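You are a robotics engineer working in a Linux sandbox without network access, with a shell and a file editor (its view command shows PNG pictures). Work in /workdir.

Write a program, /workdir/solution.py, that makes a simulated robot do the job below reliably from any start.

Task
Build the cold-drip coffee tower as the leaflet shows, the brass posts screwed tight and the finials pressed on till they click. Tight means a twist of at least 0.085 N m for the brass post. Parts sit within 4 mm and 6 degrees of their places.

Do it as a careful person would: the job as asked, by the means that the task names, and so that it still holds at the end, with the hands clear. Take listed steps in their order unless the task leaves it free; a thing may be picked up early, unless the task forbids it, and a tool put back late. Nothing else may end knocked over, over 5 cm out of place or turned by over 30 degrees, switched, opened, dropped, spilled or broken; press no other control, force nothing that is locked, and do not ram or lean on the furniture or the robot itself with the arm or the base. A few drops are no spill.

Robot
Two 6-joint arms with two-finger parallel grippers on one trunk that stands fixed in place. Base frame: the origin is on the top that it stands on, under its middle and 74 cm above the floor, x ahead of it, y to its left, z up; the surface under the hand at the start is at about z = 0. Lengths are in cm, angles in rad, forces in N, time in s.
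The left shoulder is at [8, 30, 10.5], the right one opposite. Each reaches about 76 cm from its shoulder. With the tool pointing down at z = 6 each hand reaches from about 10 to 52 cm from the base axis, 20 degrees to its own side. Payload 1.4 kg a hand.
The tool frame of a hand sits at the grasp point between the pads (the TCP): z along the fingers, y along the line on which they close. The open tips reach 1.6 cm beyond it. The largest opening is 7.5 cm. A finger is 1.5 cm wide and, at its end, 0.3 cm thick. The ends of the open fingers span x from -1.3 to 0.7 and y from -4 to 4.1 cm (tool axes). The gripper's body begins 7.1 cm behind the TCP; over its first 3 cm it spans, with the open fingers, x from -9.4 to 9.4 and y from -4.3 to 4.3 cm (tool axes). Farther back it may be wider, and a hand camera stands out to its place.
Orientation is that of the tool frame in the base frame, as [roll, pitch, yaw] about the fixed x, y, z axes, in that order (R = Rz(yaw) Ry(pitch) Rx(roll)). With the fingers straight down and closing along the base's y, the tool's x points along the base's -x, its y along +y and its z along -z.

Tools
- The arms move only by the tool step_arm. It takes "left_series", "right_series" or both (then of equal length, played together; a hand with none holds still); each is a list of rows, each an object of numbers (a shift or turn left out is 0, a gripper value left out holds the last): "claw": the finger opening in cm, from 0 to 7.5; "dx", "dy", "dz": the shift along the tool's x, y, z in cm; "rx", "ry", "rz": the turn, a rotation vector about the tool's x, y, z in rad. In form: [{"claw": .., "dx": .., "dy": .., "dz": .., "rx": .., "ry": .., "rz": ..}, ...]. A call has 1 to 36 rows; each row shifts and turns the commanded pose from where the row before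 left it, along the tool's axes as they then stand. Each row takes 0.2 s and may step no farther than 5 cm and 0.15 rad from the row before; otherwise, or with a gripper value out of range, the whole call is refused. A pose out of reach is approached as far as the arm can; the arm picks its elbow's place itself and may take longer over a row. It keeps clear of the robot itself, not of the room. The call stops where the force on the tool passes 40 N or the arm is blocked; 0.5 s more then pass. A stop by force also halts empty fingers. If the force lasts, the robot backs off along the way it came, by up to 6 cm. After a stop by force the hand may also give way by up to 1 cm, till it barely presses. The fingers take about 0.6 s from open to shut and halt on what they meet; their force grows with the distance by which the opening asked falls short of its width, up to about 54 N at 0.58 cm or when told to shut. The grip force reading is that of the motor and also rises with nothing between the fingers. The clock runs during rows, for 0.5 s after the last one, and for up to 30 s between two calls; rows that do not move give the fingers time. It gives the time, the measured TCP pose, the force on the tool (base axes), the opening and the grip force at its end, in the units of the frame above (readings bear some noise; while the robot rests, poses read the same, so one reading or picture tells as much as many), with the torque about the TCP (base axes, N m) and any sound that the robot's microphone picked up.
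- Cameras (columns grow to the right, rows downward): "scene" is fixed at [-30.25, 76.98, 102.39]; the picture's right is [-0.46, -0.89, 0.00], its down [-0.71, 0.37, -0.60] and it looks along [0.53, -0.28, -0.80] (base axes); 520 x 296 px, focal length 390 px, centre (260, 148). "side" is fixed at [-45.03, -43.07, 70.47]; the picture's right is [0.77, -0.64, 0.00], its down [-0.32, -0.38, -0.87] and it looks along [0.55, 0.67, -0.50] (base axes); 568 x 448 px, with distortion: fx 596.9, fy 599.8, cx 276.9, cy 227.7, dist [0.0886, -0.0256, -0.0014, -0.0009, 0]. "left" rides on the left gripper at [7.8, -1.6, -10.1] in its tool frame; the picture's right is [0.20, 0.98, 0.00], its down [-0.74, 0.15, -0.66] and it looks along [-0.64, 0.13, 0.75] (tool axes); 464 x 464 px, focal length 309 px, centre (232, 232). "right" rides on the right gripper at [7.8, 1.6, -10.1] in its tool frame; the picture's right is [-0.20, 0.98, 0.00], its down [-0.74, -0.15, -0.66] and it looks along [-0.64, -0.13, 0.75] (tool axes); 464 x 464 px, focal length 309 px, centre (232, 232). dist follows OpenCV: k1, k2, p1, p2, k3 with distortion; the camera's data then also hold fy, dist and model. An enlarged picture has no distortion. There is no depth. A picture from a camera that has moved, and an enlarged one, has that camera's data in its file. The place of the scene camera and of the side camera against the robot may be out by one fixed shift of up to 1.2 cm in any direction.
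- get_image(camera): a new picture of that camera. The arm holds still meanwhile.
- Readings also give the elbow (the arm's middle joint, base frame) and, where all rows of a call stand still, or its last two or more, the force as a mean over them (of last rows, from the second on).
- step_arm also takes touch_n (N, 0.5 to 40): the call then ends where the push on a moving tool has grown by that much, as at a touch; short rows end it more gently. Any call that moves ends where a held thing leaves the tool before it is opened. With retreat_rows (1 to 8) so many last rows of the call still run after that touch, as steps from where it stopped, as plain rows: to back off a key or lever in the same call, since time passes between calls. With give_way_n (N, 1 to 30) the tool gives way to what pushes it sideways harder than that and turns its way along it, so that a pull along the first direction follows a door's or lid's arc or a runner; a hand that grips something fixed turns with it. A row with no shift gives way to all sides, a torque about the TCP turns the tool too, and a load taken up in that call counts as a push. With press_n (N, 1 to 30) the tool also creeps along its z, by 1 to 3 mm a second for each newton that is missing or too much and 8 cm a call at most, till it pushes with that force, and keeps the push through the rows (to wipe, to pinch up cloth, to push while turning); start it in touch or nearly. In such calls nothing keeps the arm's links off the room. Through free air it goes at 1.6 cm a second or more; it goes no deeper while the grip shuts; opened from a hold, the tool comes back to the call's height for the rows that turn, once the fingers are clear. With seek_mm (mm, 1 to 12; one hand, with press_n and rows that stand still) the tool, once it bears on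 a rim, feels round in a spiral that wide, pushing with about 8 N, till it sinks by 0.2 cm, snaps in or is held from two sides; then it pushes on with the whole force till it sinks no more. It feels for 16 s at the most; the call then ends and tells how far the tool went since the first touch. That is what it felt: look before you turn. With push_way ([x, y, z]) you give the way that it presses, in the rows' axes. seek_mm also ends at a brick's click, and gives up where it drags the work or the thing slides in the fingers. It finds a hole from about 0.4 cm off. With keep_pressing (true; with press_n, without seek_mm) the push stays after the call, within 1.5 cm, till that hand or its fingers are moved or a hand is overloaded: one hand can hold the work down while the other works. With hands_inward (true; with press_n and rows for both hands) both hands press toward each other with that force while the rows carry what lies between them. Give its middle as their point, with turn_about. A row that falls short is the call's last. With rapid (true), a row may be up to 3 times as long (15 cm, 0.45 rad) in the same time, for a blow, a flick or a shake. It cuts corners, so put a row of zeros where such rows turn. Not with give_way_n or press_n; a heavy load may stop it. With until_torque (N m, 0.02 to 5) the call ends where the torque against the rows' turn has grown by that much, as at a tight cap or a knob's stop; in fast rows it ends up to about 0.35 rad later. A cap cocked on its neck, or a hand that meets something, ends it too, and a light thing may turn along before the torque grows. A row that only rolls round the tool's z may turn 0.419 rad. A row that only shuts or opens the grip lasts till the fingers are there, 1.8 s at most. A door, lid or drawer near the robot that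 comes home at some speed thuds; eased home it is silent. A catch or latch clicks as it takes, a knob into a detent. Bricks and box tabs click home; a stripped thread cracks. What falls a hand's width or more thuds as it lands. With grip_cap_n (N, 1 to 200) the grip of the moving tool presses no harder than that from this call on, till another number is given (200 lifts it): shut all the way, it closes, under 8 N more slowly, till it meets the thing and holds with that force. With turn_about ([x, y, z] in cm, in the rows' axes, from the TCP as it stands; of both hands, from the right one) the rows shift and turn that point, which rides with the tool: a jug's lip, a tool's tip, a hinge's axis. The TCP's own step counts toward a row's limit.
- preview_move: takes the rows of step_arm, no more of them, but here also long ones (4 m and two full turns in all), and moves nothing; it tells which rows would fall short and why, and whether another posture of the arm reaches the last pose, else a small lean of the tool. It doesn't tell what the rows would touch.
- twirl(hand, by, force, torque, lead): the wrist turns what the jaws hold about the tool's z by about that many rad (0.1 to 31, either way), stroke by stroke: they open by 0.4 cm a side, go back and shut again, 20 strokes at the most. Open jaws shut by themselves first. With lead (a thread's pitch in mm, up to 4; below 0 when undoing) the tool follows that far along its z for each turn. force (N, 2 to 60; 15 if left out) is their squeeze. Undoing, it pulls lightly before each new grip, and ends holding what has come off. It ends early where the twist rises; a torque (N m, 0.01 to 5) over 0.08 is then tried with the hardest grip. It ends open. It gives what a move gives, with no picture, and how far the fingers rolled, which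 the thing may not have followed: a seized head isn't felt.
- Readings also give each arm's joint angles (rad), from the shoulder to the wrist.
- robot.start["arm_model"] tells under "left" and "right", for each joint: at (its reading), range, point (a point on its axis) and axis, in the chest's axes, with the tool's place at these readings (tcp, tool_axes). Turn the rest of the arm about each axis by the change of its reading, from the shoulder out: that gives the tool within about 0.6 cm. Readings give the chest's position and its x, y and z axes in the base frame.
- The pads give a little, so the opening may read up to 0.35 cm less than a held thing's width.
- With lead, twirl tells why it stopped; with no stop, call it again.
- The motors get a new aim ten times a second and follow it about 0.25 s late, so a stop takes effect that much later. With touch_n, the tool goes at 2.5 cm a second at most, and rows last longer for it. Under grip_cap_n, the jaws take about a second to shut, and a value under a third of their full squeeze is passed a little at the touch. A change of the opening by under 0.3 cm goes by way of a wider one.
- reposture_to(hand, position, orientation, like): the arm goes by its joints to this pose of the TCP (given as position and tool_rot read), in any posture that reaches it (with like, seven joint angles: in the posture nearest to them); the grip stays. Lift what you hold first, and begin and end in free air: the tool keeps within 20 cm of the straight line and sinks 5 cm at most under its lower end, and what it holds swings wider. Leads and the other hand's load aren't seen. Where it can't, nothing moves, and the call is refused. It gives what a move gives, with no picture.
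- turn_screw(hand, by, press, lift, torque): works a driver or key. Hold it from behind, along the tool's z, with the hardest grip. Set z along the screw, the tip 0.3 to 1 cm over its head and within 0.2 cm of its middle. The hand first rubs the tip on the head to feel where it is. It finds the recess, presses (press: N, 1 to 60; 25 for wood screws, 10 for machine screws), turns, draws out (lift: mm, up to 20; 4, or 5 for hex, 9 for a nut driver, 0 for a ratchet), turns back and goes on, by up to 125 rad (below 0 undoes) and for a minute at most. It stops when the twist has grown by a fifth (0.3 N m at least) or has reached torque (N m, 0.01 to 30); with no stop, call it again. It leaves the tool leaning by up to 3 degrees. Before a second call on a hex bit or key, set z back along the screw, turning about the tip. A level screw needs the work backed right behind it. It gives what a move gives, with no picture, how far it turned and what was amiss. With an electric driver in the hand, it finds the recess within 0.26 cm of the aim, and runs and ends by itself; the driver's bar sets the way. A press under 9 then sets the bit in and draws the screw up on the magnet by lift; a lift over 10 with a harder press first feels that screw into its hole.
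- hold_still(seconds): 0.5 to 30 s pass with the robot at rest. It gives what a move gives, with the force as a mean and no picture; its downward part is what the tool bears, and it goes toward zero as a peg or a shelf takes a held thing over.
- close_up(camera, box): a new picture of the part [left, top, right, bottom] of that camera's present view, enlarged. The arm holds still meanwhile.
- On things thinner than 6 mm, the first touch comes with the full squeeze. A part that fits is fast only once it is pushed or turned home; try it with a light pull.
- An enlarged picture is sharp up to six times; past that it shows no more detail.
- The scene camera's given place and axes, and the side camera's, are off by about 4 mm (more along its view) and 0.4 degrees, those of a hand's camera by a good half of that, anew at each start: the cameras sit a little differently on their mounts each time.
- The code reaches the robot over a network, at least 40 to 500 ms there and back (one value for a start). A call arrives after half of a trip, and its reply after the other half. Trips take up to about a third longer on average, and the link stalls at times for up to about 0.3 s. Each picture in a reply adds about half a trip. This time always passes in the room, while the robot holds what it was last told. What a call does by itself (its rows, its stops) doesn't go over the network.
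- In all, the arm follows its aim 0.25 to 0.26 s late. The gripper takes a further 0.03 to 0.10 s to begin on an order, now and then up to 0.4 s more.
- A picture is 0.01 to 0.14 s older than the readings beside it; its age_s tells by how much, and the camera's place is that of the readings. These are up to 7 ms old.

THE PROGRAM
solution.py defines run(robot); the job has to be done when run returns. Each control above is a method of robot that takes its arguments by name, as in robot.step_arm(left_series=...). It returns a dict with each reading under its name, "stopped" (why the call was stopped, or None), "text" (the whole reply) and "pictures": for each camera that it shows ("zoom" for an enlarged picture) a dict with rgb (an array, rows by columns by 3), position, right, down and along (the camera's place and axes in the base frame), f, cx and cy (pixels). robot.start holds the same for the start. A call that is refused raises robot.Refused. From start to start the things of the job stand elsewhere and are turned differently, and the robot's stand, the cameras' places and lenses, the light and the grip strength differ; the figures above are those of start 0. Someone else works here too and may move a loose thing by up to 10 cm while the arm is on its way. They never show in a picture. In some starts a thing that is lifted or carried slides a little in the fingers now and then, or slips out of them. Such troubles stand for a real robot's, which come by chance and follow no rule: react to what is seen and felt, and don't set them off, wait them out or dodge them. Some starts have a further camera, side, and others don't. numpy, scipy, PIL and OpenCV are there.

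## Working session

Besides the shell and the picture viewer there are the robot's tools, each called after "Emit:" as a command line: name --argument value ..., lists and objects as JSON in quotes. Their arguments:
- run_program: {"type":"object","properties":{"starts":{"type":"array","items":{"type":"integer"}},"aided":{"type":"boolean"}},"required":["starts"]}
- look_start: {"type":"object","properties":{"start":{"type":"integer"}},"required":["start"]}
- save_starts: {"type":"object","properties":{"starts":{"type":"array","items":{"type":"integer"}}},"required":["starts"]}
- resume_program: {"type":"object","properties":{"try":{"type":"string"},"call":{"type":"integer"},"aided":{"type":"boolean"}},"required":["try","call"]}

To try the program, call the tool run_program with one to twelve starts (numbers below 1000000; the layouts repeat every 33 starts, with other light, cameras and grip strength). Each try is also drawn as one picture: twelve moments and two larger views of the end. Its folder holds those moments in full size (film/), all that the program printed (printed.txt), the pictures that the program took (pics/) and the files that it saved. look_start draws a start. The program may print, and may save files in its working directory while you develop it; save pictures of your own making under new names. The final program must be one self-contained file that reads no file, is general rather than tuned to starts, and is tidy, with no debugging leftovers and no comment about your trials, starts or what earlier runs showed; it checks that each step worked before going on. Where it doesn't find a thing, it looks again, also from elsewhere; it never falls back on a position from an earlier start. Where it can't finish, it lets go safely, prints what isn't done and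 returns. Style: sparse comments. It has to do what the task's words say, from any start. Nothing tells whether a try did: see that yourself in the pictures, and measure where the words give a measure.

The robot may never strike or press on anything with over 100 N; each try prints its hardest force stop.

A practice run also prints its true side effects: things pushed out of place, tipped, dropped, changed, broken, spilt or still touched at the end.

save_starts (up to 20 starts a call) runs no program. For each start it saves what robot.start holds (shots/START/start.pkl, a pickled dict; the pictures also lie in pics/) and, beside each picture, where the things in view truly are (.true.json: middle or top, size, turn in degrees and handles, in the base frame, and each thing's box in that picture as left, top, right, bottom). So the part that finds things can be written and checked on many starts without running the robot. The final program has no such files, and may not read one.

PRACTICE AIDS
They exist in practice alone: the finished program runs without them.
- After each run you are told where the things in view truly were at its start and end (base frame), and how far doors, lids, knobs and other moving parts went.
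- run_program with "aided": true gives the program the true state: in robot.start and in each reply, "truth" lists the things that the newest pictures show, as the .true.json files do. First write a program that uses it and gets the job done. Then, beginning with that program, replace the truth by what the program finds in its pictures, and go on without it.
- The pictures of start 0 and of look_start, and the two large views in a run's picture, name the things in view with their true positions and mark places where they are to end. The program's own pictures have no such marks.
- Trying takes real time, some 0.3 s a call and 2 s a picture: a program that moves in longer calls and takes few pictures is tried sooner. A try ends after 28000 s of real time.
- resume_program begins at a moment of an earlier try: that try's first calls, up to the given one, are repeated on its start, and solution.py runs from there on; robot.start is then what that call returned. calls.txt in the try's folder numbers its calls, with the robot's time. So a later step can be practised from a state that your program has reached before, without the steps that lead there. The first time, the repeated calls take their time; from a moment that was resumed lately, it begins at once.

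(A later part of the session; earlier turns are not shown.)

Emit:
run_program --starts '[34]' --aided true

```text
start 34: the program ran to its end; ended at 122 s after 121 calls; force stops 0; side effects: none; picture: runs/030_start34/film.png
truly, at the start (base frame, cm): tall glass beaker middle [50.5, 21.7, 3.7], turned -16.0 degrees; beaker collar middle [22.2, -13.9, 0.9], turned -6.0 degrees; narrow coffee glass middle [56.7, 0.0, 3.3], turned 110.0 degrees; stemmed steel filter middle [21.0, 4.4, 1.9], turned -23.0 degrees; steel drip spreader middle [47.9, -22.6, 0.9], turned 9.0 degrees; wide water glass middle [10.4, 1.0, 3.6], turned -130.0 degrees; wooden water lid middle [42.9, 1.1, 0.9], turned 125.0 degrees; brass drip valve middle [29.4, 50.7, 5.8], turned -91.0 degrees; round deck middle [44.1, 37.7, 1.9], turned -94.0 degrees; round deck middle [45.1, 54.7, 1.9], turned -94.0 degrees; black post middle [26.2, 33.3, 6.3], turned -91.0 degrees; black post middle [26.3, 38.8, 6.3], turned -91.0 degrees; black post middle [26.5, 44.3, 6.3], turned -91.0 degrees; brass post middle [31.8, 33.2, 6.7], turned -91.0 degrees; brass finial middle [12.1, 39.8, 1.1], turned -27.0 degrees; brass post middle [31.9, 38.7, 6.7], turned -91.0 degrees
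truly, at the end (base frame, cm): tall glass beaker middle [50.5, 21.7, 3.7], turned -16.0 degrees; beaker collar middle [22.2, -13.9, 0.9], turned -6.0 degrees; narrow coffee glass middle [56.7, 0.0, 3.3], turned 110.0 degrees; stemmed steel filter middle [21.0, 4.4, 1.9], turned -23.0 degrees; steel drip spreader middle [47.9, -22.6, 0.9], turned 9.0 degrees; wide water glass middle [10.4, 1.0, 3.6], turned -130.0 degrees; wooden water lid middle [42.9, 1.1, 0.9], turned 125.0 degrees; brass drip valve middle [29.4, 50.7, 5.8], turned -91.0 degrees; round deck middle [44.1, 37.7, 1.9], turned -94.0 degrees; round deck middle [45.1, 54.7, 1.9], turned -94.0 degrees; black post middle [26.2, 33.3, 6.3], turned -91.0 degrees; black post middle [26.3, 38.8, 6.3], turned -91.0 degrees; black post middle [26.5, 44.3, 6.3], turned -91.0 degrees; brass post middle [31.8, 33.2, 6.7], turned -91.0 degrees; brass finial middle [12.1, 39.8, 1.1], turned -27.0 degrees; brass post middle [31.9, 38.7, 6.7], turned -91.0 degrees
```

```bash
cd /workdir && ls runs | tail -5 && cat runs/030_start34/log.txt | tail -40; ls runs/030_start34
```

```text
029_start51
029_start52
029_start74
029_start75
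030_start34
t81.7 None cam diff [ 0.07 -0.08  0.01] [-0.07  0.03  0.06] 0.022 
   47 t85 hold r n0  {'seconds': 3} [8.21, -6.11, 15.76] F [0.5, 0.2, 0.6] Tz 0.03 w 7.52 0.1  
t85.4 None cam diff [ 0.07 -0.08  0.02] [-0.07  0.03  0.06] 0.05 
   48 t89 hold r n0  {'seconds': 3} [8.21, -6.11, 15.76] F [-0.3, 0.4, 0.2] Tz 0.03 w 7.52 0.1  
t89.1 None cam diff [ 0.06 -0.07  0.01] [-0.07  0.03  0.06] 0.021 
   49 t93 hold r n0  {'seconds': 3} [8.21, -6.11, 15.76] F [-0.1, 0.0, -0.1] Tz 0.03 w 7.52 0.1  
t92.8 None cam diff [ 0.07 -0.07  0.02] [-0.06  0.02  0.06] 0.049 
   50 t96 hold r n0  {'seconds': 3} [8.21, -6.1, 15.76] F [-0.4, 0.4, -0.6] Tz 0.04 w 7.52 0.0  
t96.5 None cam diff [ 0.07 -0.07  0.02] [-0.04  0.02  0.06] 0.044 
   51 t98 step l n6   [56.4, 0.87, 7.96] F [-5.1, 3.7, -0.4] Tz -0.07 w 7.52 0.0  
a0 None cam diff [ 0.01 -0.12  0.08] [-0.05  0.24  0.1 ] 0.037 
a1 None cam diff [-0.01 -0.15  0.09] [-0.08  0.35  0.09] 0.024 
a2 None cam diff [-0.01 -0.15  0.1 ] [-0.11  0.39  0.08] 0.02 
a3 None cam diff [-0.02 -0.15  0.1 ] [-0.12  0.41  0.09] 0.05 
a4 None cam diff [-0.02 -0.15  0.1 ] [-0.12  0.41  0.09] 0.047 
a5 None cam diff [-0.02 -0.15  0.1 ] [-0.12  0.41  0.09] 0.033 
a6 None cam diff [-0.02 -0.15  0.1 ] [-0.13  0.41  0.09] 0.03 
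a7 None cam diff [-0.02 -0.15  0.1 ] [-0.13  0.41  0.09] 0.026 
a8 None cam diff [-0.02 -0.15  0.1 ] [-0.13  0.41  0.09] 0.023 
a9 None cam diff [-0.02 -0.15  0.1 ] [-0.13  0.41  0.09] 0.052 
   52 t101 hold r n0  {'seconds': 0.5} [8.21, -6.1, 15.77] F [0.0, -0.1, -0.2] Tz 0.02 w 7.52 0.0  
t100.8 None cam diff [ 0.03 -0.05  0.  ] [-0.   -0.09  0.  ] 0.051 
   53 t102 hold r n0  {'seconds': 0.5} [8.21, -6.1, 15.77] F [0.0, 0.8, 0.2] Tz 0.02 w 7.52 0.0  
t102.0 None cam diff [-0.   -0.05  0.01] [0.02 0.06 0.08] 0.049 
   54 t103 hold r n0  {'seconds': 0.5} [8.22, -6.1, 15.77] F [0.1, 0.9, 0.2] Tz 0.0 w 7.52 0.0  
t103.2 None cam diff [ 0.01 -0.05 -0.  ] [0.01 0.06 0.07] 0.047 
   55 t104 hold r n0  {'seconds': 0.5} [8.22, -6.1, 15.77] F [1.1, -0.3, 0.6] Tz 0.0 w 7.52 0.0  
t104.4 None cam diff [-0.   -0.05 -0.  ] [0.01 0.06 0.07] 0.022 
   56 t106 hold r n0  {'seconds': 0.5} [8.22, -6.1, 15.77] F [0.8, 0.4, 0.9] Tz 0.02 w 7.52 0.0  
t105.6 None cam diff [-0.   -0.05  0.01] [-0.    0.06  0.07] 0.054 
   57 t107 hold r n0  {'seconds': 0.5} [8.22, -6.1, 15.77] F [0.9, 0.6, -0.2] Tz 0.02 w 7.52 0.0  
t106.8 None cam diff [-0.   -0.05  0.01] [-0.    0.06  0.06] 0.052 
   58 t110 hold r n0  {'seconds': 3} [8.22, -6.09, 15.77] F [-0.1, -0.1, 0.7] Tz 0.04 w 7.52 0.0  
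t110.5 None cam diff [ 0.02 -0.05  0.01] [-0.   -0.05  0.08] 0.046 
   59 t114 hold r n0  {'seconds': 3} [8.22, -6.09, 15.77] F [0.3, -0.6, 0.3] Tz 0.06 w 7.52 0.1  
t114.2 None cam diff [ 0.02 -0.05 -0.  ] [-0.01 -0.04  0.08] 0.051 
   60 t118 hold r n0  {'seconds': 3} [8.22, -6.09, 15.77] F [1.2, 0.0, 0.7] Tz 0.07 w 7.52 0.0  
t117.9 None cam diff [ 0.02 -0.03  0.  ] [-0.03 -0.03  0.08] 0.046 
   61 t122 hold r n0  {'seconds': 3} [8.22, -6.09, 15.77] F [0.0, -0.8, 0.9] Tz 0.0 w 7.52 0.0  
t121.6 None cam diff [ 0.01 -0.04 -0.  ] [-0.03 -0.02  0.08] 0.043 
calls.txt
film
film.png
log.txt
pics
printed.txt
probe.png
solution.py
```

View /workdir/runs/030_start34/probe.png

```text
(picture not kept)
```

```bash
cd /workdir && wc -l src/*.py && cat src/f_bench.py
```

```text
   337 src/a_geom.py
   258 src/b_est.py
   131 src/c_arm.py
   134 src/d_see.py
   184 src/e_plan.py
   564 src/f_bench.py
   165 src/g_grip.py
   549 src/h_job.py
  2322 total


# ---------------------------------------------------------------- the bench

class Trouble(Exception):
    """Something did not go as planned."""


class Blocked(Trouble):
    """A move was stopped."""


class Part(Node):
    """A part that is missing, loose, held or built."""

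    def __init__(self, est, kind):
        super().__init__(est, kind, np.eye(4), np.ones(6))
        self.state, self.matched, self.doubts, self.sharpest, self.fits = 'missing', False, 0, np.inf, {}
        self.ray = None  # the one direction from which it has been seen so far
        self.trusted = None  # where it last was for sure
        self.handled, self.width, self.way, self.turned, self.homes = False, 0.0, None, 0.0, []

    def lost(self):
        return self.state == 'missing' and self.trusted is not None

    def fallen(self):
        return self.state == 'loose' and lies(self.pose())

    def least(self):
        """The quality from which an outline counts as this part. Many a corner looks a little like a finial."""
        return 0.55 if self.kind == 'finial' and self.state == 'loose' else 0.42

    def middle(self):
        return apply(self.pose(), UP * HEIGHT[self.kind] / 2)


LOOSE_KINDS = ['base', 'deck', 'deck', 'collar', 'lid', *GLASSES, 'spreader', 'filter', 'finial', 'finial', 'finial']
ALIKE = {kind: family for family in (GLASSES, ('spreader', 'filter')) for kind in family}
BOLTED = ('base', 'deck')
SLIDE = np.array([0.5, 0.04, 0.5, 1.5 * DEG, 7 * DEG, 1.5 * DEG])


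def trial(picture, M, members, others, blocks, sigma=spread(1.5, 0.03, 0.3, 0)):
    """Fits (kind, place) members of a frame near M to one picture, apart from the estimate. Returns outlines and pose."""
    est, picture = Filter(), copy.copy(picture)
    picture.camera = Node(est, 'camera', picture.camera.pose(), np.zeros(6))
    holder = Node(est, 'holder', M, sigma)
    holder.reset(None, M, sigma)
    nodes = [Node(est, kind, at(place), spread(0.05, 0, 0, 0), holder) for kind, place in members]

    def outlines():
        hiding = others + [(node, node.pose()) for node in nodes]
        return [line for line in (Outline(picture, node, hiding, blocks) for node in nodes) if len(line.uv) >= 8]

    return fit_outlines(est, outlines, (est.x.copy(), est.P.copy()), (9, 6, 4, 3) if lies(M) else (4, 3))[0], holder.pose()


def bolt_yaw(picture, part, others, blocks):
    """The turn of the base or a deck at which its three studs or holes fit best, or None if that is not plain."""
    M, C = part.pose(), picture.camera.pose()
    eye, yaws, scores = C[:3, 3], np.arange(0, 360, 1.5) * DEG, []
    _, _, z0, z1, r, _, _, _ = SHAPES[part.kind][-1]
    if z1 > z0:
        across = unit(np.cross(UP, eye - M[:3, 3]))
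        offsets = np.array([s * r * across + z * UP for s in (1, -1) for z in np.linspace(z0 + 0.15, z1 - 0.15, 4)])
        way = np.tile(UP, (8, 1))
    else:
        offsets, way = np.c_[circle(r, 8), np.full(8, z1)], np.c_[circle(1, 8)[:, ::-1] * [-1, 1], np.zeros(8)]
    X = (M[:3, 3] + 5.5 * np.c_[np.cos(yaws), np.sin(yaws), 0 * yaws][:, None] + offsets).reshape(-1, 3)
    uv = picture.project(X, C)[0]
    along = picture.project(X + 0.01 * np.tile(way, (len(yaws), 1)), C)[0] - uv
    seen = picture.inside(uv) & unhidden(X, eye, blocks, 0.2)
    for other, N in others:
        if other is not part:
            seen &= ~hidden_by(other.kind, apply(inverse(N), X), apply(inverse(N), eye))
    x, y = np.clip(uv, 0, picture.size - 1).astype(int).T
    strength = np.where(seen, picture.edge_maps(1)[direction_bin(along[:, ::-1] * [-1, 1]), y, x], 0)
    scores = strength.reshape(3, -1, 8).mean(2).sum(0)
    best = np.argmax(scores)
    rival = scores[np.abs(wrap(yaws[:len(scores)] - yaws[best], 120 * DEG)) > 12 * DEG].max()
    return yaws[best] if scores[best] > max(0.9, 1.5 * rival) else None


def slides(picture, part, blocks):
    """Motions between the fingers, in the tool's frame, after which a held part's outline lies well on edges."""
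    M, tool = part.relative(), part.parent.pose()
    C = inverse(tool) @ picture.camera.pose()
    eye = apply(inverse(M), C[:3, 3])
    X, way = outline(part.kind, eye, norm(eye), 0.25)
    shown = ~hidden_by(part.kind, X, eye) & unhidden(apply(tool @ M, X), picture.camera.position(), blocks, 0.1)
    X, way, scale = X[shown], way[shown], 2 ** int(np.log2(picture.focal[0] / 130))
    steps = np.array(list(itertools.product(np.arange(-3.3, 1, 0.15), np.arange(-0.9, 1, 0.15))))
    shifts, maps, found = steps @ [M[:3, 2], np.cross(M[:3, 2], (0, 1, 0))], picture.edge_maps(scale), []
    for angle in np.arange(-24, 25, 2) * DEG:
        turn = about(PINCH, (0, angle, 0))
        here, ahead = (picture.project(apply(turn @ M, points), C)[0] for points in (X, X + 0.01 * way))
        uv = picture.project(apply(turn @ M, X) + shifts[:, None], C)[0]
        x, y = np.moveaxis(np.clip(uv / scale, 0, np.array(maps.shape[:0:-1]) - 1).astype(int), -1, 0)
        seen = ((uv > 0) & (uv < picture.size)).all(-1)
        strength = maps[direction_bin((ahead - here)[:, ::-1] * [-1, 1]), y, x] * seen
        scores = strength.sum(1) / np.maximum(seen.sum(1), 0.6 * len(X) + 1) - 0.01 * norm(steps, axis=1)
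        found.append((scores.max(), at(shifts[np.argmax(scores)]) @ turn))
    return [max(found[k:k + 5], key=lambda pair: pair[0])[1] for k in range(0, len(found), 5)]


class Bench:
    """What is known of the robot and the things, and the ways to move and to look."""

    def __init__(self, robot):
        self.robot, self.est = robot, Filter()
        self.arms = {side: Arm(self.est, side, robot.start) for side in SIDES}
        self.parts = [Part(self.est, kind) for kind in LOOSE_KINDS + [kind for kind, _ in RACK]]
        self.rack, self.base = Part(self.est, 'rack'), self.parts[0]
        self.in_rack = dict(zip(self.parts[len(LOOSE_KINDS):], RACK))
        self.cameras, self.views, self.table, self.rests, self.decoys, self.clicked = {}, {}, {}, [], [], False
        for name, data in robot.start['pictures'].items():
            self.add_camera(name, data)
        self.unseen, self.rng = np.ones(len(SPOTS)), np.random.default_rng(0)
        self.daring = 0  # how much of the safety margins is given up because no way was found
        self.known_free = [(x, 30 * s) for x in (-14, 6) for s in (1, -1)]
        self.known_free += [p for arm in self.arms.values() for p in arm.foot[:2] + circle(6, 8)]
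        self.known_free += [p for arm in self.arms.values() for p in arm.position()[:2] + circle(4, 8)]

    def add_camera(self, name, data):
        if name in SIDES:
            local, sigma = inverse(self.arms[name].reading) @ camera_pose(data), [0.15, 0.15, 0.3, 0.005, 0.004, 0.004]
        else:
            local, sigma = camera_pose(data), spread(0.9, 0.9, 0.4, 0.4)
        self.cameras[name] = Node(self.est, 'camera', local, sigma, self.arms.get(name))
        self.views[name] = Picture(self.cameras[name], data)

    def known(self):
        return [part for part in self.parts if part.state != 'missing']

    def missing(self):
        return [part for part in self.parts if part.state == 'missing']

    def blocks(self):
        return [piece for arm in self.arms.values() for piece in arm.blocks()] + [(block, np.eye(4)) for block in MAST]

    def other(self, arm):
        return self.arms['left' if arm.side == 'right' else 'right']

    # -------- moving

    def space(self, arm, without=(), alone=False, spare=0.06, coming=()):
        """What the arm has to keep clear of; if alone, the other arm is taken to have made way."""
        things = [part for part in self.parts + [self.rack] if part.state in ('loose', 'built') or part.lost() and not part.handled]
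        points = [apply(part.pose(), SURFACE[part.kind]) for part in things if part not in without]
        other = self.other(arm)
        robot = robot_points(zip(LINK_BLOCKS[:3], links(other.side, FOLDED)) if alone else other.blocks())
        fence = ConvexHull(self.known_free).equations
        return Space(arm, np.vstack([*points, *self.rests, *coming, PLATES]), robot, fence, spare, self.daring)

    def ground(self):
        """The height to travel above, since things may have been moved or not yet found."""
        return max([CRUISE] + [HEIGHT[part.kind] + STANDS_AT.get(part.kind, 0) for part in self.missing()])

    def call(self, name, **arguments):
        reply = getattr(self.robot, name)(**arguments)
        self.clicked |= any('heard' in line and ('snap' in line or 'click' in line) for line in reply['text'].splitlines())
        for arm in self.arms.values():
            arm.read(reply)
        return reply

    def play(self, arm, path, step=4.3, turn=0.135, claw=None, free=True, rest=0, **options):
        """Moves through the joint angles of path. Returns why it was stopped, if that was asked for by options."""
        rows = arm.rows(paced(arm.side, [arm.q] + list(path), step, turn)) + [{'dx': 0.0}] * rest
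        if claw is not None:
            rows[0]['claw'] = float(claw)
        for chunk in np.array_split(np.array(rows), (len(rows) + 35) // 36):
            reply = self.call('step_arm', **{arm.side + '_series': list(chunk)}, **options)
            if reply['stopped'] or 'out of reach' in reply['text']:
                arm.lose_command()
                arm.refused += [arm.q] * ('would meet' in reply['text'])
                self.check_load(arm, 'left the tool' in reply['text'])
                if options and reply['stopped']:
                    return reply['stopped']
                raise Blocked(f'the {arm.side} arm was stopped: {reply["stopped"] or "out of reach"}')
        self.check_load(arm)
        if free and norm(arm.force) < 12:
            arm.learn_command()
        return None

    def check_load(self, arm, gone=False):
        part = arm.load
        if not part or arm.width > 0.6 * part.width and not gone:
            return
        if part.kind in ('brass', 'black') and abs(arm.width - 0.75) < 0.15:
            part.local, part.width = part.local @ at(-3.6 * UP), arm.width
            part.loosen(2 * SLIDE, at(PINCH))
            raise Trouble(f'the {part.kind} post hangs by its pin')
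        arm.load, part.trusted = None, at(part.middle() * [1, 1, 0])
        self.lose(part)
        raise Trouble(f'the {part.kind} slipped out of the fingers')

    def claw(self, arm, opening, force=None):
        reply = self.call('step_arm', **{arm.side + '_series': [{'claw': float(opening)}]}, **({'grip_cap_n': force} if force else {}))
        if reply['stopped'] or 'out of reach' in reply['text']:
            arm.lose_command()

    def follow(self, arm, poses, step=1.5, turn=0.1, **options):
        """Moves the tool through true poses, on straight lines."""
        path, A = [], arm.pose()
        for B in poses:
            count = int(max(norm((B - A)[:3, 3]) / step, norm(rotvec(A[:3, :3].T @ B[:3, :3])) / turn) * 2) + 1
            path += [arm.aim(between(A, B, u)) for u in np.linspace(0, 1, count + 1)[1:]]
            A = B
        if any(q is None or slack(q) < -0.01 for q in path):
            raise Trouble(f'a pose is out of the {arm.side} arm\'s reach')
        return self.play(arm, [np.array(path)], step, turn, **options)

    def go(self, arm, goal, opening=None):
        """Moves to the joint angles goal by a clear way."""
        load = arm.load and (arm.load.kind, arm.load.relative())
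        path = self.space(arm).route(goal, opening or arm.width, load, self.ground())
        if path is None:
            raise Trouble(f'no clear way for the {arm.side} arm')
        if opening and opening < arm.width - 1:
            self.claw(arm, opening)
        self.play(arm, path[1:], claw=opening)

    def make_way(self, arm, points):
        """Parks the arm away from these points, unless it is well away from them."""
        def room(q):
            return tree.query(space.body(q), distance_upper_bound=18)[0].min().clip(0, 18)

        space, tree = self.space(arm), KDTree(points)
        present = room(arm.q)
        if present > 12:
            return
        goals = [(room(q), q) for q in PARKS if space.clearance(q, arm.width, None, self.ground()) > ROOMY]
        goals = [(travel(q, arm.q) - 5 * np.log1p(gap), q) for gap, q in goals if gap > 1.1 * present]
        for _, q in sorted(goals, key=lambda goal: goal[0])[:4]:
            with contextlib.suppress(Trouble):
                return self.go(arm, q)

    # -------- looking

    def snap(self, name, box=None):
        if box is None:
            return self.robot.get_image(camera=name)['pictures'][name]
        return self.robot.close_up(camera=name, box=[int(round(edge)) for edge in box])['pictures']['zoom']

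    def look(self, arm, points=None):
        """Looks with a hand's camera, at all that it sees or closely at these points."""
        box = None
        if points is not None:
            view = self.views[arm.side]
            uv = np.clip(view.project(points)[0], 0, view.size)
            size = np.clip(np.ptp(uv, axis=0).max(), view.size.min() / 2.5, view.size.min())
            corner = np.clip((uv.min(0) + uv.max(0) - size) / 2, 0, view.size - size)
            box = np.r_[corner, corner + size] if size < 0.8 * view.size.min() else None
        data = self.snap(arm.side, box)
        if arm.side not in self.cameras:
            self.add_camera(arm.side, data)
        lines = self.study(arm.side, data, wary=True)
        return self.study(arm.side, self.snap(arm.side, box)) if lines is None else lines

    def overview(self, name, weights):
        """Looks over the table in enlarged pictures of a fixed camera."""
        view = self.views[name]
        uv, depth = view.project(SPOTS + 2 * UP)
        wanted = view.inside(uv, 0) & (weights > 0.05 * weights.max()) & (depth > 10)
        if not wanted.any():
            return
        size = view.size / np.clip(np.median(depth[wanted]) / view.focal[0] / 0.14, 1.5, 4)
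        low, high = np.maximum(uv[wanted].min(0) - 12, 0), np.minimum(uv[wanted].max(0) + 12, view.size)
        low = np.minimum(low, view.size - size)
        edges = [np.linspace(a, max(a, b - n), int(max(b - a - n, 0) / (n - 3) + 1.8)) for a, b, n in zip(low, high, size)]
        boxes = [np.r_[corner, corner + size] for corner in map(np.array, itertools.product(*edges))]
        tiles = [self.snap(name, box) for box in boxes if ((uv[wanted] > box[:2]) & (uv[wanted] < box[2:])).all(1).any()]
        if tiles:
            self.study(name, stitched(tiles))

    def study(self, name, data, wary=False):
        """Corrects the estimate by a picture and finds in it what is missing or has moved. Returns the outlines by part.

        If wary, a picture that mostly goes against what is known is left unused, and the result is None.
        """
        picture, est, blocks, known = Picture(self.cameras[name], data), self.est, self.blocks(), self.known()
< truncated lines 291-319 >
...t is part for line in plain) and part.doubts]
        if wanted:
            self.discover(name, picture, wanted, blocks)
        for part in self.known():
            if part.state == 'loose' and part.doubts > 1:
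                self.lose(part)
            elif part.state == 'loose' and part.matched and (part.kind in ALIKE or part.kind in BOLTED) and not part.fallen():
                self.identify(picture, part, blocks)
        return {line.part: line for line in lines}

    def notice_slide(self, picture, part, blocks):
        """Lets a held part have slid in the fingers if that fits the picture better."""
        def suppose(move, share):
            self.est.x, self.est.P, part.local = x.copy(), P.copy(), move @ local
            part.loosen(share * SLIDE, at(PINCH))

        def fit(move, share):
            suppose(move, share)
            lines = track(self.est, [(picture, part)], self.known(), blocks)
            return sum(line.quality * min(len(line.uv) / (0.7 * expected + 1), 1) for line in lines)

        x, P, local, still = self.est.x, self.est.P, part.local, np.eye(4)
        expected = len(Outline(picture, part, self.all_but([part]), blocks).uv)
        options = [(fit(still, 0) + 0.1, still, 0), (fit(still, 1), still, 1)]
        suppose(still, 0)
        if options[0][0] < 0.85 and expected > 20:
            axis = np.cross(part.relative()[:3, 2], (0, 1, 0))
            sags = [about(PINCH, axis * angle * DEG) for angle in (-7, -3, 3, 7) if part.kind == 'deck']
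            options += [(fit(move, 0.5) - 0.03, move, 0.5) for move in slides(picture, part, blocks) + sags]
        suppose(*max(options, key=lambda option: option[0])[1:])

    def trust(self, part):
        """Takes a part to be where it seems, and the room round it to be free."""
        part.ray, part.trusted = None, part.pose()
        self.known_free += list(part.middle()[:2] + circle(max(RADIUS[part.kind], 4), 8))

    def doubt(self, part):
        if any(other.matched for other in self.in_rack):
            self.in_rack.pop(part, None)
        part.doubts += part.state == 'loose'
        if part.doubts > 1:
            self.lose(part)

    def sure_of(self, camera):
        J = camera.jacobian()[3:]
        return np.trace(J @ self.est.P @ J.T) < (1.5 * DEG) ** 2

    def lose(self, part):
        for member in self.in_rack if part in self.in_rack else [part]:
            member.state, member.doubts, member.sharpest, member.way = 'missing', 0, np.inf, None
            if member.lost():
                member.reset(None, member.trusted, np.zeros(6))
        self.unseen = np.maximum(self.unseen, 1 if part.lost() and part.ray is None else 0.3)

    def discover(self, name, picture, wanted, blocks):
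        """Looks for these parts in a picture, and notes which spots of the table it shows."""
        eye, (uv, depth) = picture.camera.position(), picture.project(SPOTS)
        shown = picture.inside(uv, 12) & (depth > 5) & REACHED
        shown[shown] = unhidden(SPOTS[shown], eye, blocks, 1.0)
        tints = tint(picture.smooth[tuple(uv[shown].astype(int).T[::-1])])
        tints = tints[(np.abs(tints[:, :2] - (0.08, -0.25)) < 0.15).all(1)]
        if len(tints) > 15:
            self.table[name] = np.median(tints, 0)
        if name not in self.table:
            return
        scan, found = Scan(picture, blocks, self.table[name]), []
        for finder in (self.find_rack, self.find_standing, self.find_lying):
            found += finder(scan, [part for part in wanted if part not in found], blocks)
        for part in found:
            part.matched, part.doubts = True, 0
        if found:
            track(self.est, [(picture, part) for part in found], self.known(), blocks, search=False)
        self.unseen[shown] *= 0.6
        shown &= picture.inside(uv, 3 * picture.focal[0] / np.maximum(depth[:, None], 5))
        shown[shown] = unhidden(SPOTS[shown], eye, blocks, 2.5)
        for part, M in self.all_but([part for part in wanted if part not in found]):
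            shown[shown] = ~hidden_by(part.kind, apply(inverse(M), SPOTS[shown]), apply(inverse(M), eye), -1.0)
        self.unseen[shown] *= np.interp(norm(SPOTS[shown] - eye, axis=1) / picture.focal[0], (0.15, 0.3), (0.12, 1))

    def all_but(self, parts):
        return [(part, part.pose()) for part in self.known() if part not in parts]

    def find_rack(self, scan, wanted, blocks):
        racked = [part for part in self.in_rack if part in wanted]
        members = [self.in_rack[part] for part in racked]
        for M in scan.rack_poses(members) if racked else []:
            lines, M = trial(scan.picture, M, members, self.all_but(wanted), blocks, spread(1.5, 0.03, 0.3, 5))
            if sum(line.quality > 0.6 for line in lines) >= max(0.55 * len(members), 1):
                self.rack.reset(None, M, spread(3, 0.03, 0.2, 5))
                self.rack.state = 'loose'
                for part in racked:
                    part.reset(self.rack, at(self.in_rack[part][1]), spread(0.08, 0.04, 0.6, 0))
                    part.state, part.ray = 'loose', unit(part.middle() - scan.picture.camera.position())
                    if len(racked) > 2:
                        self.trust(part)
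                return racked
        return []

    def find_standing(self, scan, wanted, blocks):
        guesses, singles = [], [part for part in wanted if part not in self.in_rack]
        for kind in {kind for part in singles for kind in ALIKE.get(part.kind, [part.kind])}:
            handled = any(part.handled for part in singles if part.kind == kind)
            poses, sigma = standing(STANDS_AT.get(kind, 0) / (1 + handled)), spread(1.5, 0.6 if handled else 0.03, 0.3, 0)
            guesses += [(kind, sigma, *peak) for peak in peaks(scan.scores(kind, poses), poses, 7 if kind == 'finial' else 4)]
        return self.adopt(scan.picture, guesses, wanted, blocks)

    def find_lying(self, scan, wanted, blocks):
        guesses = []
        for part in wanted:
            if part.trusted is not None and part.kind in LYING and part not in self.in_rack and (part.lost() or part.fallen()):
                poses, cells = lying(part.kind), REACHED & (norm((SPOTS - part.middle())[:, :2], axis=1) < 32)
                guesses += [(part.kind, spread(1.5, 0.4, 3, 6), *peak) for peak in peaks(scan.scores(part.kind, poses, cells), poses, 8)]
        return self.adopt(scan.picture, guesses, wanted, blocks)

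    def adopt(self, picture, guesses, wanted, blocks):
        """Gives the (kind, uncertainty, score, pose) guesses that hold up to wanted parts. Returns those parts."""
        def fitted(kind, M, sigma):
            lines, M = trial(picture, M, [(kind, (0, 0, 0))], self.all_but(wanted), blocks, sigma)
            return sum(line.quality for line in lines if len(line.uv) > 0.55 * line.whole), M

        sightings, found = [], []
        for kind, sigma, score, peak in guesses:
            quality, M = fitted(kind, peak, sigma)
            quality -= 0.08 * min(sum(norm(M[:3, 3] - decoy) < 2 for decoy in self.decoys), 2)
            if quality > 0.58 and quality + score > 1.13 or quality > 0.68 and lies(M):
                sightings.append((quality + score + (kind in BOLTED), kind, M, sigma))
        for _, kind, M, sigma in sorted(sightings, key=lambda sighting: -sighting[0]):
            fitting = [part for part in wanted if part not in self.in_rack and kind in ALIKE.get(part.kind, [part.kind])]
            taken = any(norm((N - M)[:2, 3]) < RADIUS[kind] + RADIUS[part.kind] - 0.5
                        for part, N in self.all_but(wanted) if part.state == 'loose')
            if fitting and not taken and fitted(kind, M, sigma)[0]:
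                part = min(fitting, key=lambda part: norm((part.pose() - M)[:2, 3]) if part.lost() or part.doubts else 12 + (part.kind != kind))
                if part.state == 'missing' or norm((part.pose() - M)[:2, 3]) < 15:
                    part.reset(None, M @ at((0, 0, 0), yaw_of(part.pose())), sigma * [2, 2, 1, 1, 1, 1])
                    part.state, part.sharpest, part.fits, part.way = 'loose', np.inf, {kind: 1e-3}, None
                    part.ray = unit(part.middle() - picture.camera.position())
                    self.relabel(part)
                    found.append(part)
                    wanted = [other for other in wanted if other is not part]
        return found

    def identify(self, picture, part, blocks):
        """Tells parts that look alike apart, and finds the turn of studs and holes, in the sharpest picture so far."""
        coarseness = max(norm(part.middle() - picture.camera.position()) / picture.focal[0], 0.06)
        if coarseness > 0.8 * part.sharpest:
            return
        others = self.all_but([part])
        if part.kind in BOLTED:
            yaw = bolt_yaw(picture, part, others, blocks) if coarseness < 0.2 else None
            if yaw is not None:
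                turn = wrap(yaw - yaw_of(part.pose()), 120 * DEG)
                if part.sharpest == np.inf or abs(turn) > 3 * DEG:
                    part.reset(None, part.pose() @ at((0, 0, 0), turn), spread(1, 0.03, 0.3, 2.5))
                    track(self.est, [(picture, part)], self.known(), blocks, search=False)
                part.sharpest = coarseness
            return
        fits = {kind: trial(picture, part.pose(), [(kind, (0, 0, 0))], others, blocks)[0] for kind in ALIKE[part.kind]}
        if all(lines and len(lines[0].uv) > 0.7 * lines[0].whole for lines in fits.values()):
            part.sharpest, part.fits = coarseness, {kind: lines[0].quality / coarseness for kind, lines in fits.items()}
            self.relabel(part)

    def relabel(self, part):
        family = [other for other in self.parts if other.kind in ALIKE.get(part.kind, ()) and other.state in ('loose', 'missing')]
        kinds = [other.kind for other in family]
        gains = [[other.fits.get(kind, 0) for kind in kinds] for other in family]
        for other, k in zip(family, linear_sum_assignment(gains, maximize=True)[1] if family else []):
            if other.kind != kinds[k]:
                other.kind = kinds[k]
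                other.loosen(spread(0.5, 0, 0, 0))

    def likely(self):
        """How likely a missing part is at each spot of the table."""
        def near(parts, reach):
            around = np.array([part.position()[:2] for part in parts] or [(35, 0)])
            weights = REACHED * (np.exp(-(norm(SPOTS[:, None, :2] - around, axis=2).min(1) / reach) ** 2) + 0.01)
            return weights / weights.sum()

        weights = sum(near([part], 14) if part.lost() else near(self.known(), 22) for part in self.missing() or [self.base])
        for part in self.known():
            weights *= norm((SPOTS - part.position())[:, :2], axis=1) > RADIUS[part.kind] + 2 * (part in self.in_rack) + 1
        return 200 * weights * self.unseen

    def peek(self, arms, points, weights, farthest=60, ray=None):
        """Takes a hand's camera to where it sees most of the weighted points, though not along the ray, and looks."""
        def gain(arm, space, q, blocks):
            frames = space.frames(q)
            C = frames[6] @ self.cameras[arm.side].relative()
            uv, depth = self.views[arm.side].project(points, C)
            distance = norm(points - C[:3, 3], axis=1)
            shown = self.views[arm.side].inside(uv, 30) & (depth > 13) & (distance < farthest)
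            if ray is not None:
                shown &= norm(unit(points - C[:3, 3]) - ray, axis=1) > 0.3
            if blocks is None:
                shown &= uv[:, 1] < 0.62 * self.views[arm.side].size[1]
            else:
                shown[shown] = unhidden(points[shown], C[:3, 3], arm_blocks(arm.side, frames, arm.width) + blocks, 0.6)
            return weights[shown] @ (1.4 - distance[shown] / farthest) / (1 + 0.1 * travel(q, arm.q))

        choices, ground, weights = [], self.ground(), np.ones(len(points)) if weights is None else weights
        high = np.clip(points[:, 2].mean() / 25, 0, 1)
        for arm in arms:
            space, goals = self.space(arm), []
            for a, r, z, turn, lean in self.rng.uniform((-2, 17, 12, -1.4, -0.1), (2, 36, 30 + 14 * high, 1.4, 0.6 + high / 2), (500, 5)):
                goals.append(space.aim(hand_pose(arm.foot * [1, 1, 0] + rz(a) @ (r, 0, z), a + turn, lean)))
            goals = sorted((q for q in goals if q is not None), key=lambda q: -gain(arm, space, q, None))
            clear = itertools.islice((q for q in goals if space.clearance(q, arm.width, None, ground) > ROOMY + 0.5), 8)
            blocks = self.other(arm).blocks() + [(block, np.eye(4)) for block in MAST]
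            choices += [(gain(arm, space, q, blocks), arm, q) for q in clear]
        for _, arm, q in sorted(choices, key=lambda choice: -choice[0])[:4]:
            try:
                self.go(arm, q)
            except Trouble:
                continue
            return self.look(arm)
        return {}

    def free_arms(self):
        return [arm for arm in self.arms.values() if not arm.load]

    def verify(self, part):
        """Looks at a part that was seen only once from other directions, and drops it if it is not there."""
        for _ in range(2):
            if part.state == 'loose' and part.ray is not None:
                self.peek(self.free_arms(), apply(part.pose(), SURFACE[part.kind][::7]), None, 60, part.ray)
        if part.state == 'loose' and part.ray is not None:
            self.decoys.append(part.position())
            self.lose(part)

    def search(self, done, patience=26):
        """Looks from one place after another till done(). Tells whether it came to that."""
        fixed = [name for name in self.cameras if name not in SIDES]
        for attempt in range(patience + 1):
            for part in self.parts:
                self.verify(part)
            if done() or attempt == patience:
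                return done()
            if attempt % 6 == 4:
                self.overview(fixed[(attempt // 6 + 1) % len(fixed)], self.likely())
            else:
                self.peek(self.free_arms(), SPOTS, self.likely())

    def survey(self):
        """Finds all the parts and learns the errors of both arms."""
        for arm in self.arms.values():
            self.play(arm, [arm.q - (0, 0.22, 0, 0, 0, 0)], claw=OPEN)
        for name in self.cameras:
            if name not in SIDES and len(self.known()) < 10:
                self.overview(name, REACHED * (SPOTS[:, 0] < 66))
        for arm in self.arms.values():
            self.look(arm)
        for _ in range(2):
            for arm in self.arms.values():
                known, spots = [part.middle() for part in self.known()], self.likely() * bool(self.missing())
                self.peek([arm], np.vstack([SPOTS] + known), np.r_[spots, np.full(len(known), 0.3 if self.sure_of(arm) else 5)], 70)
        self.search(lambda: not self.missing(), 14)
```

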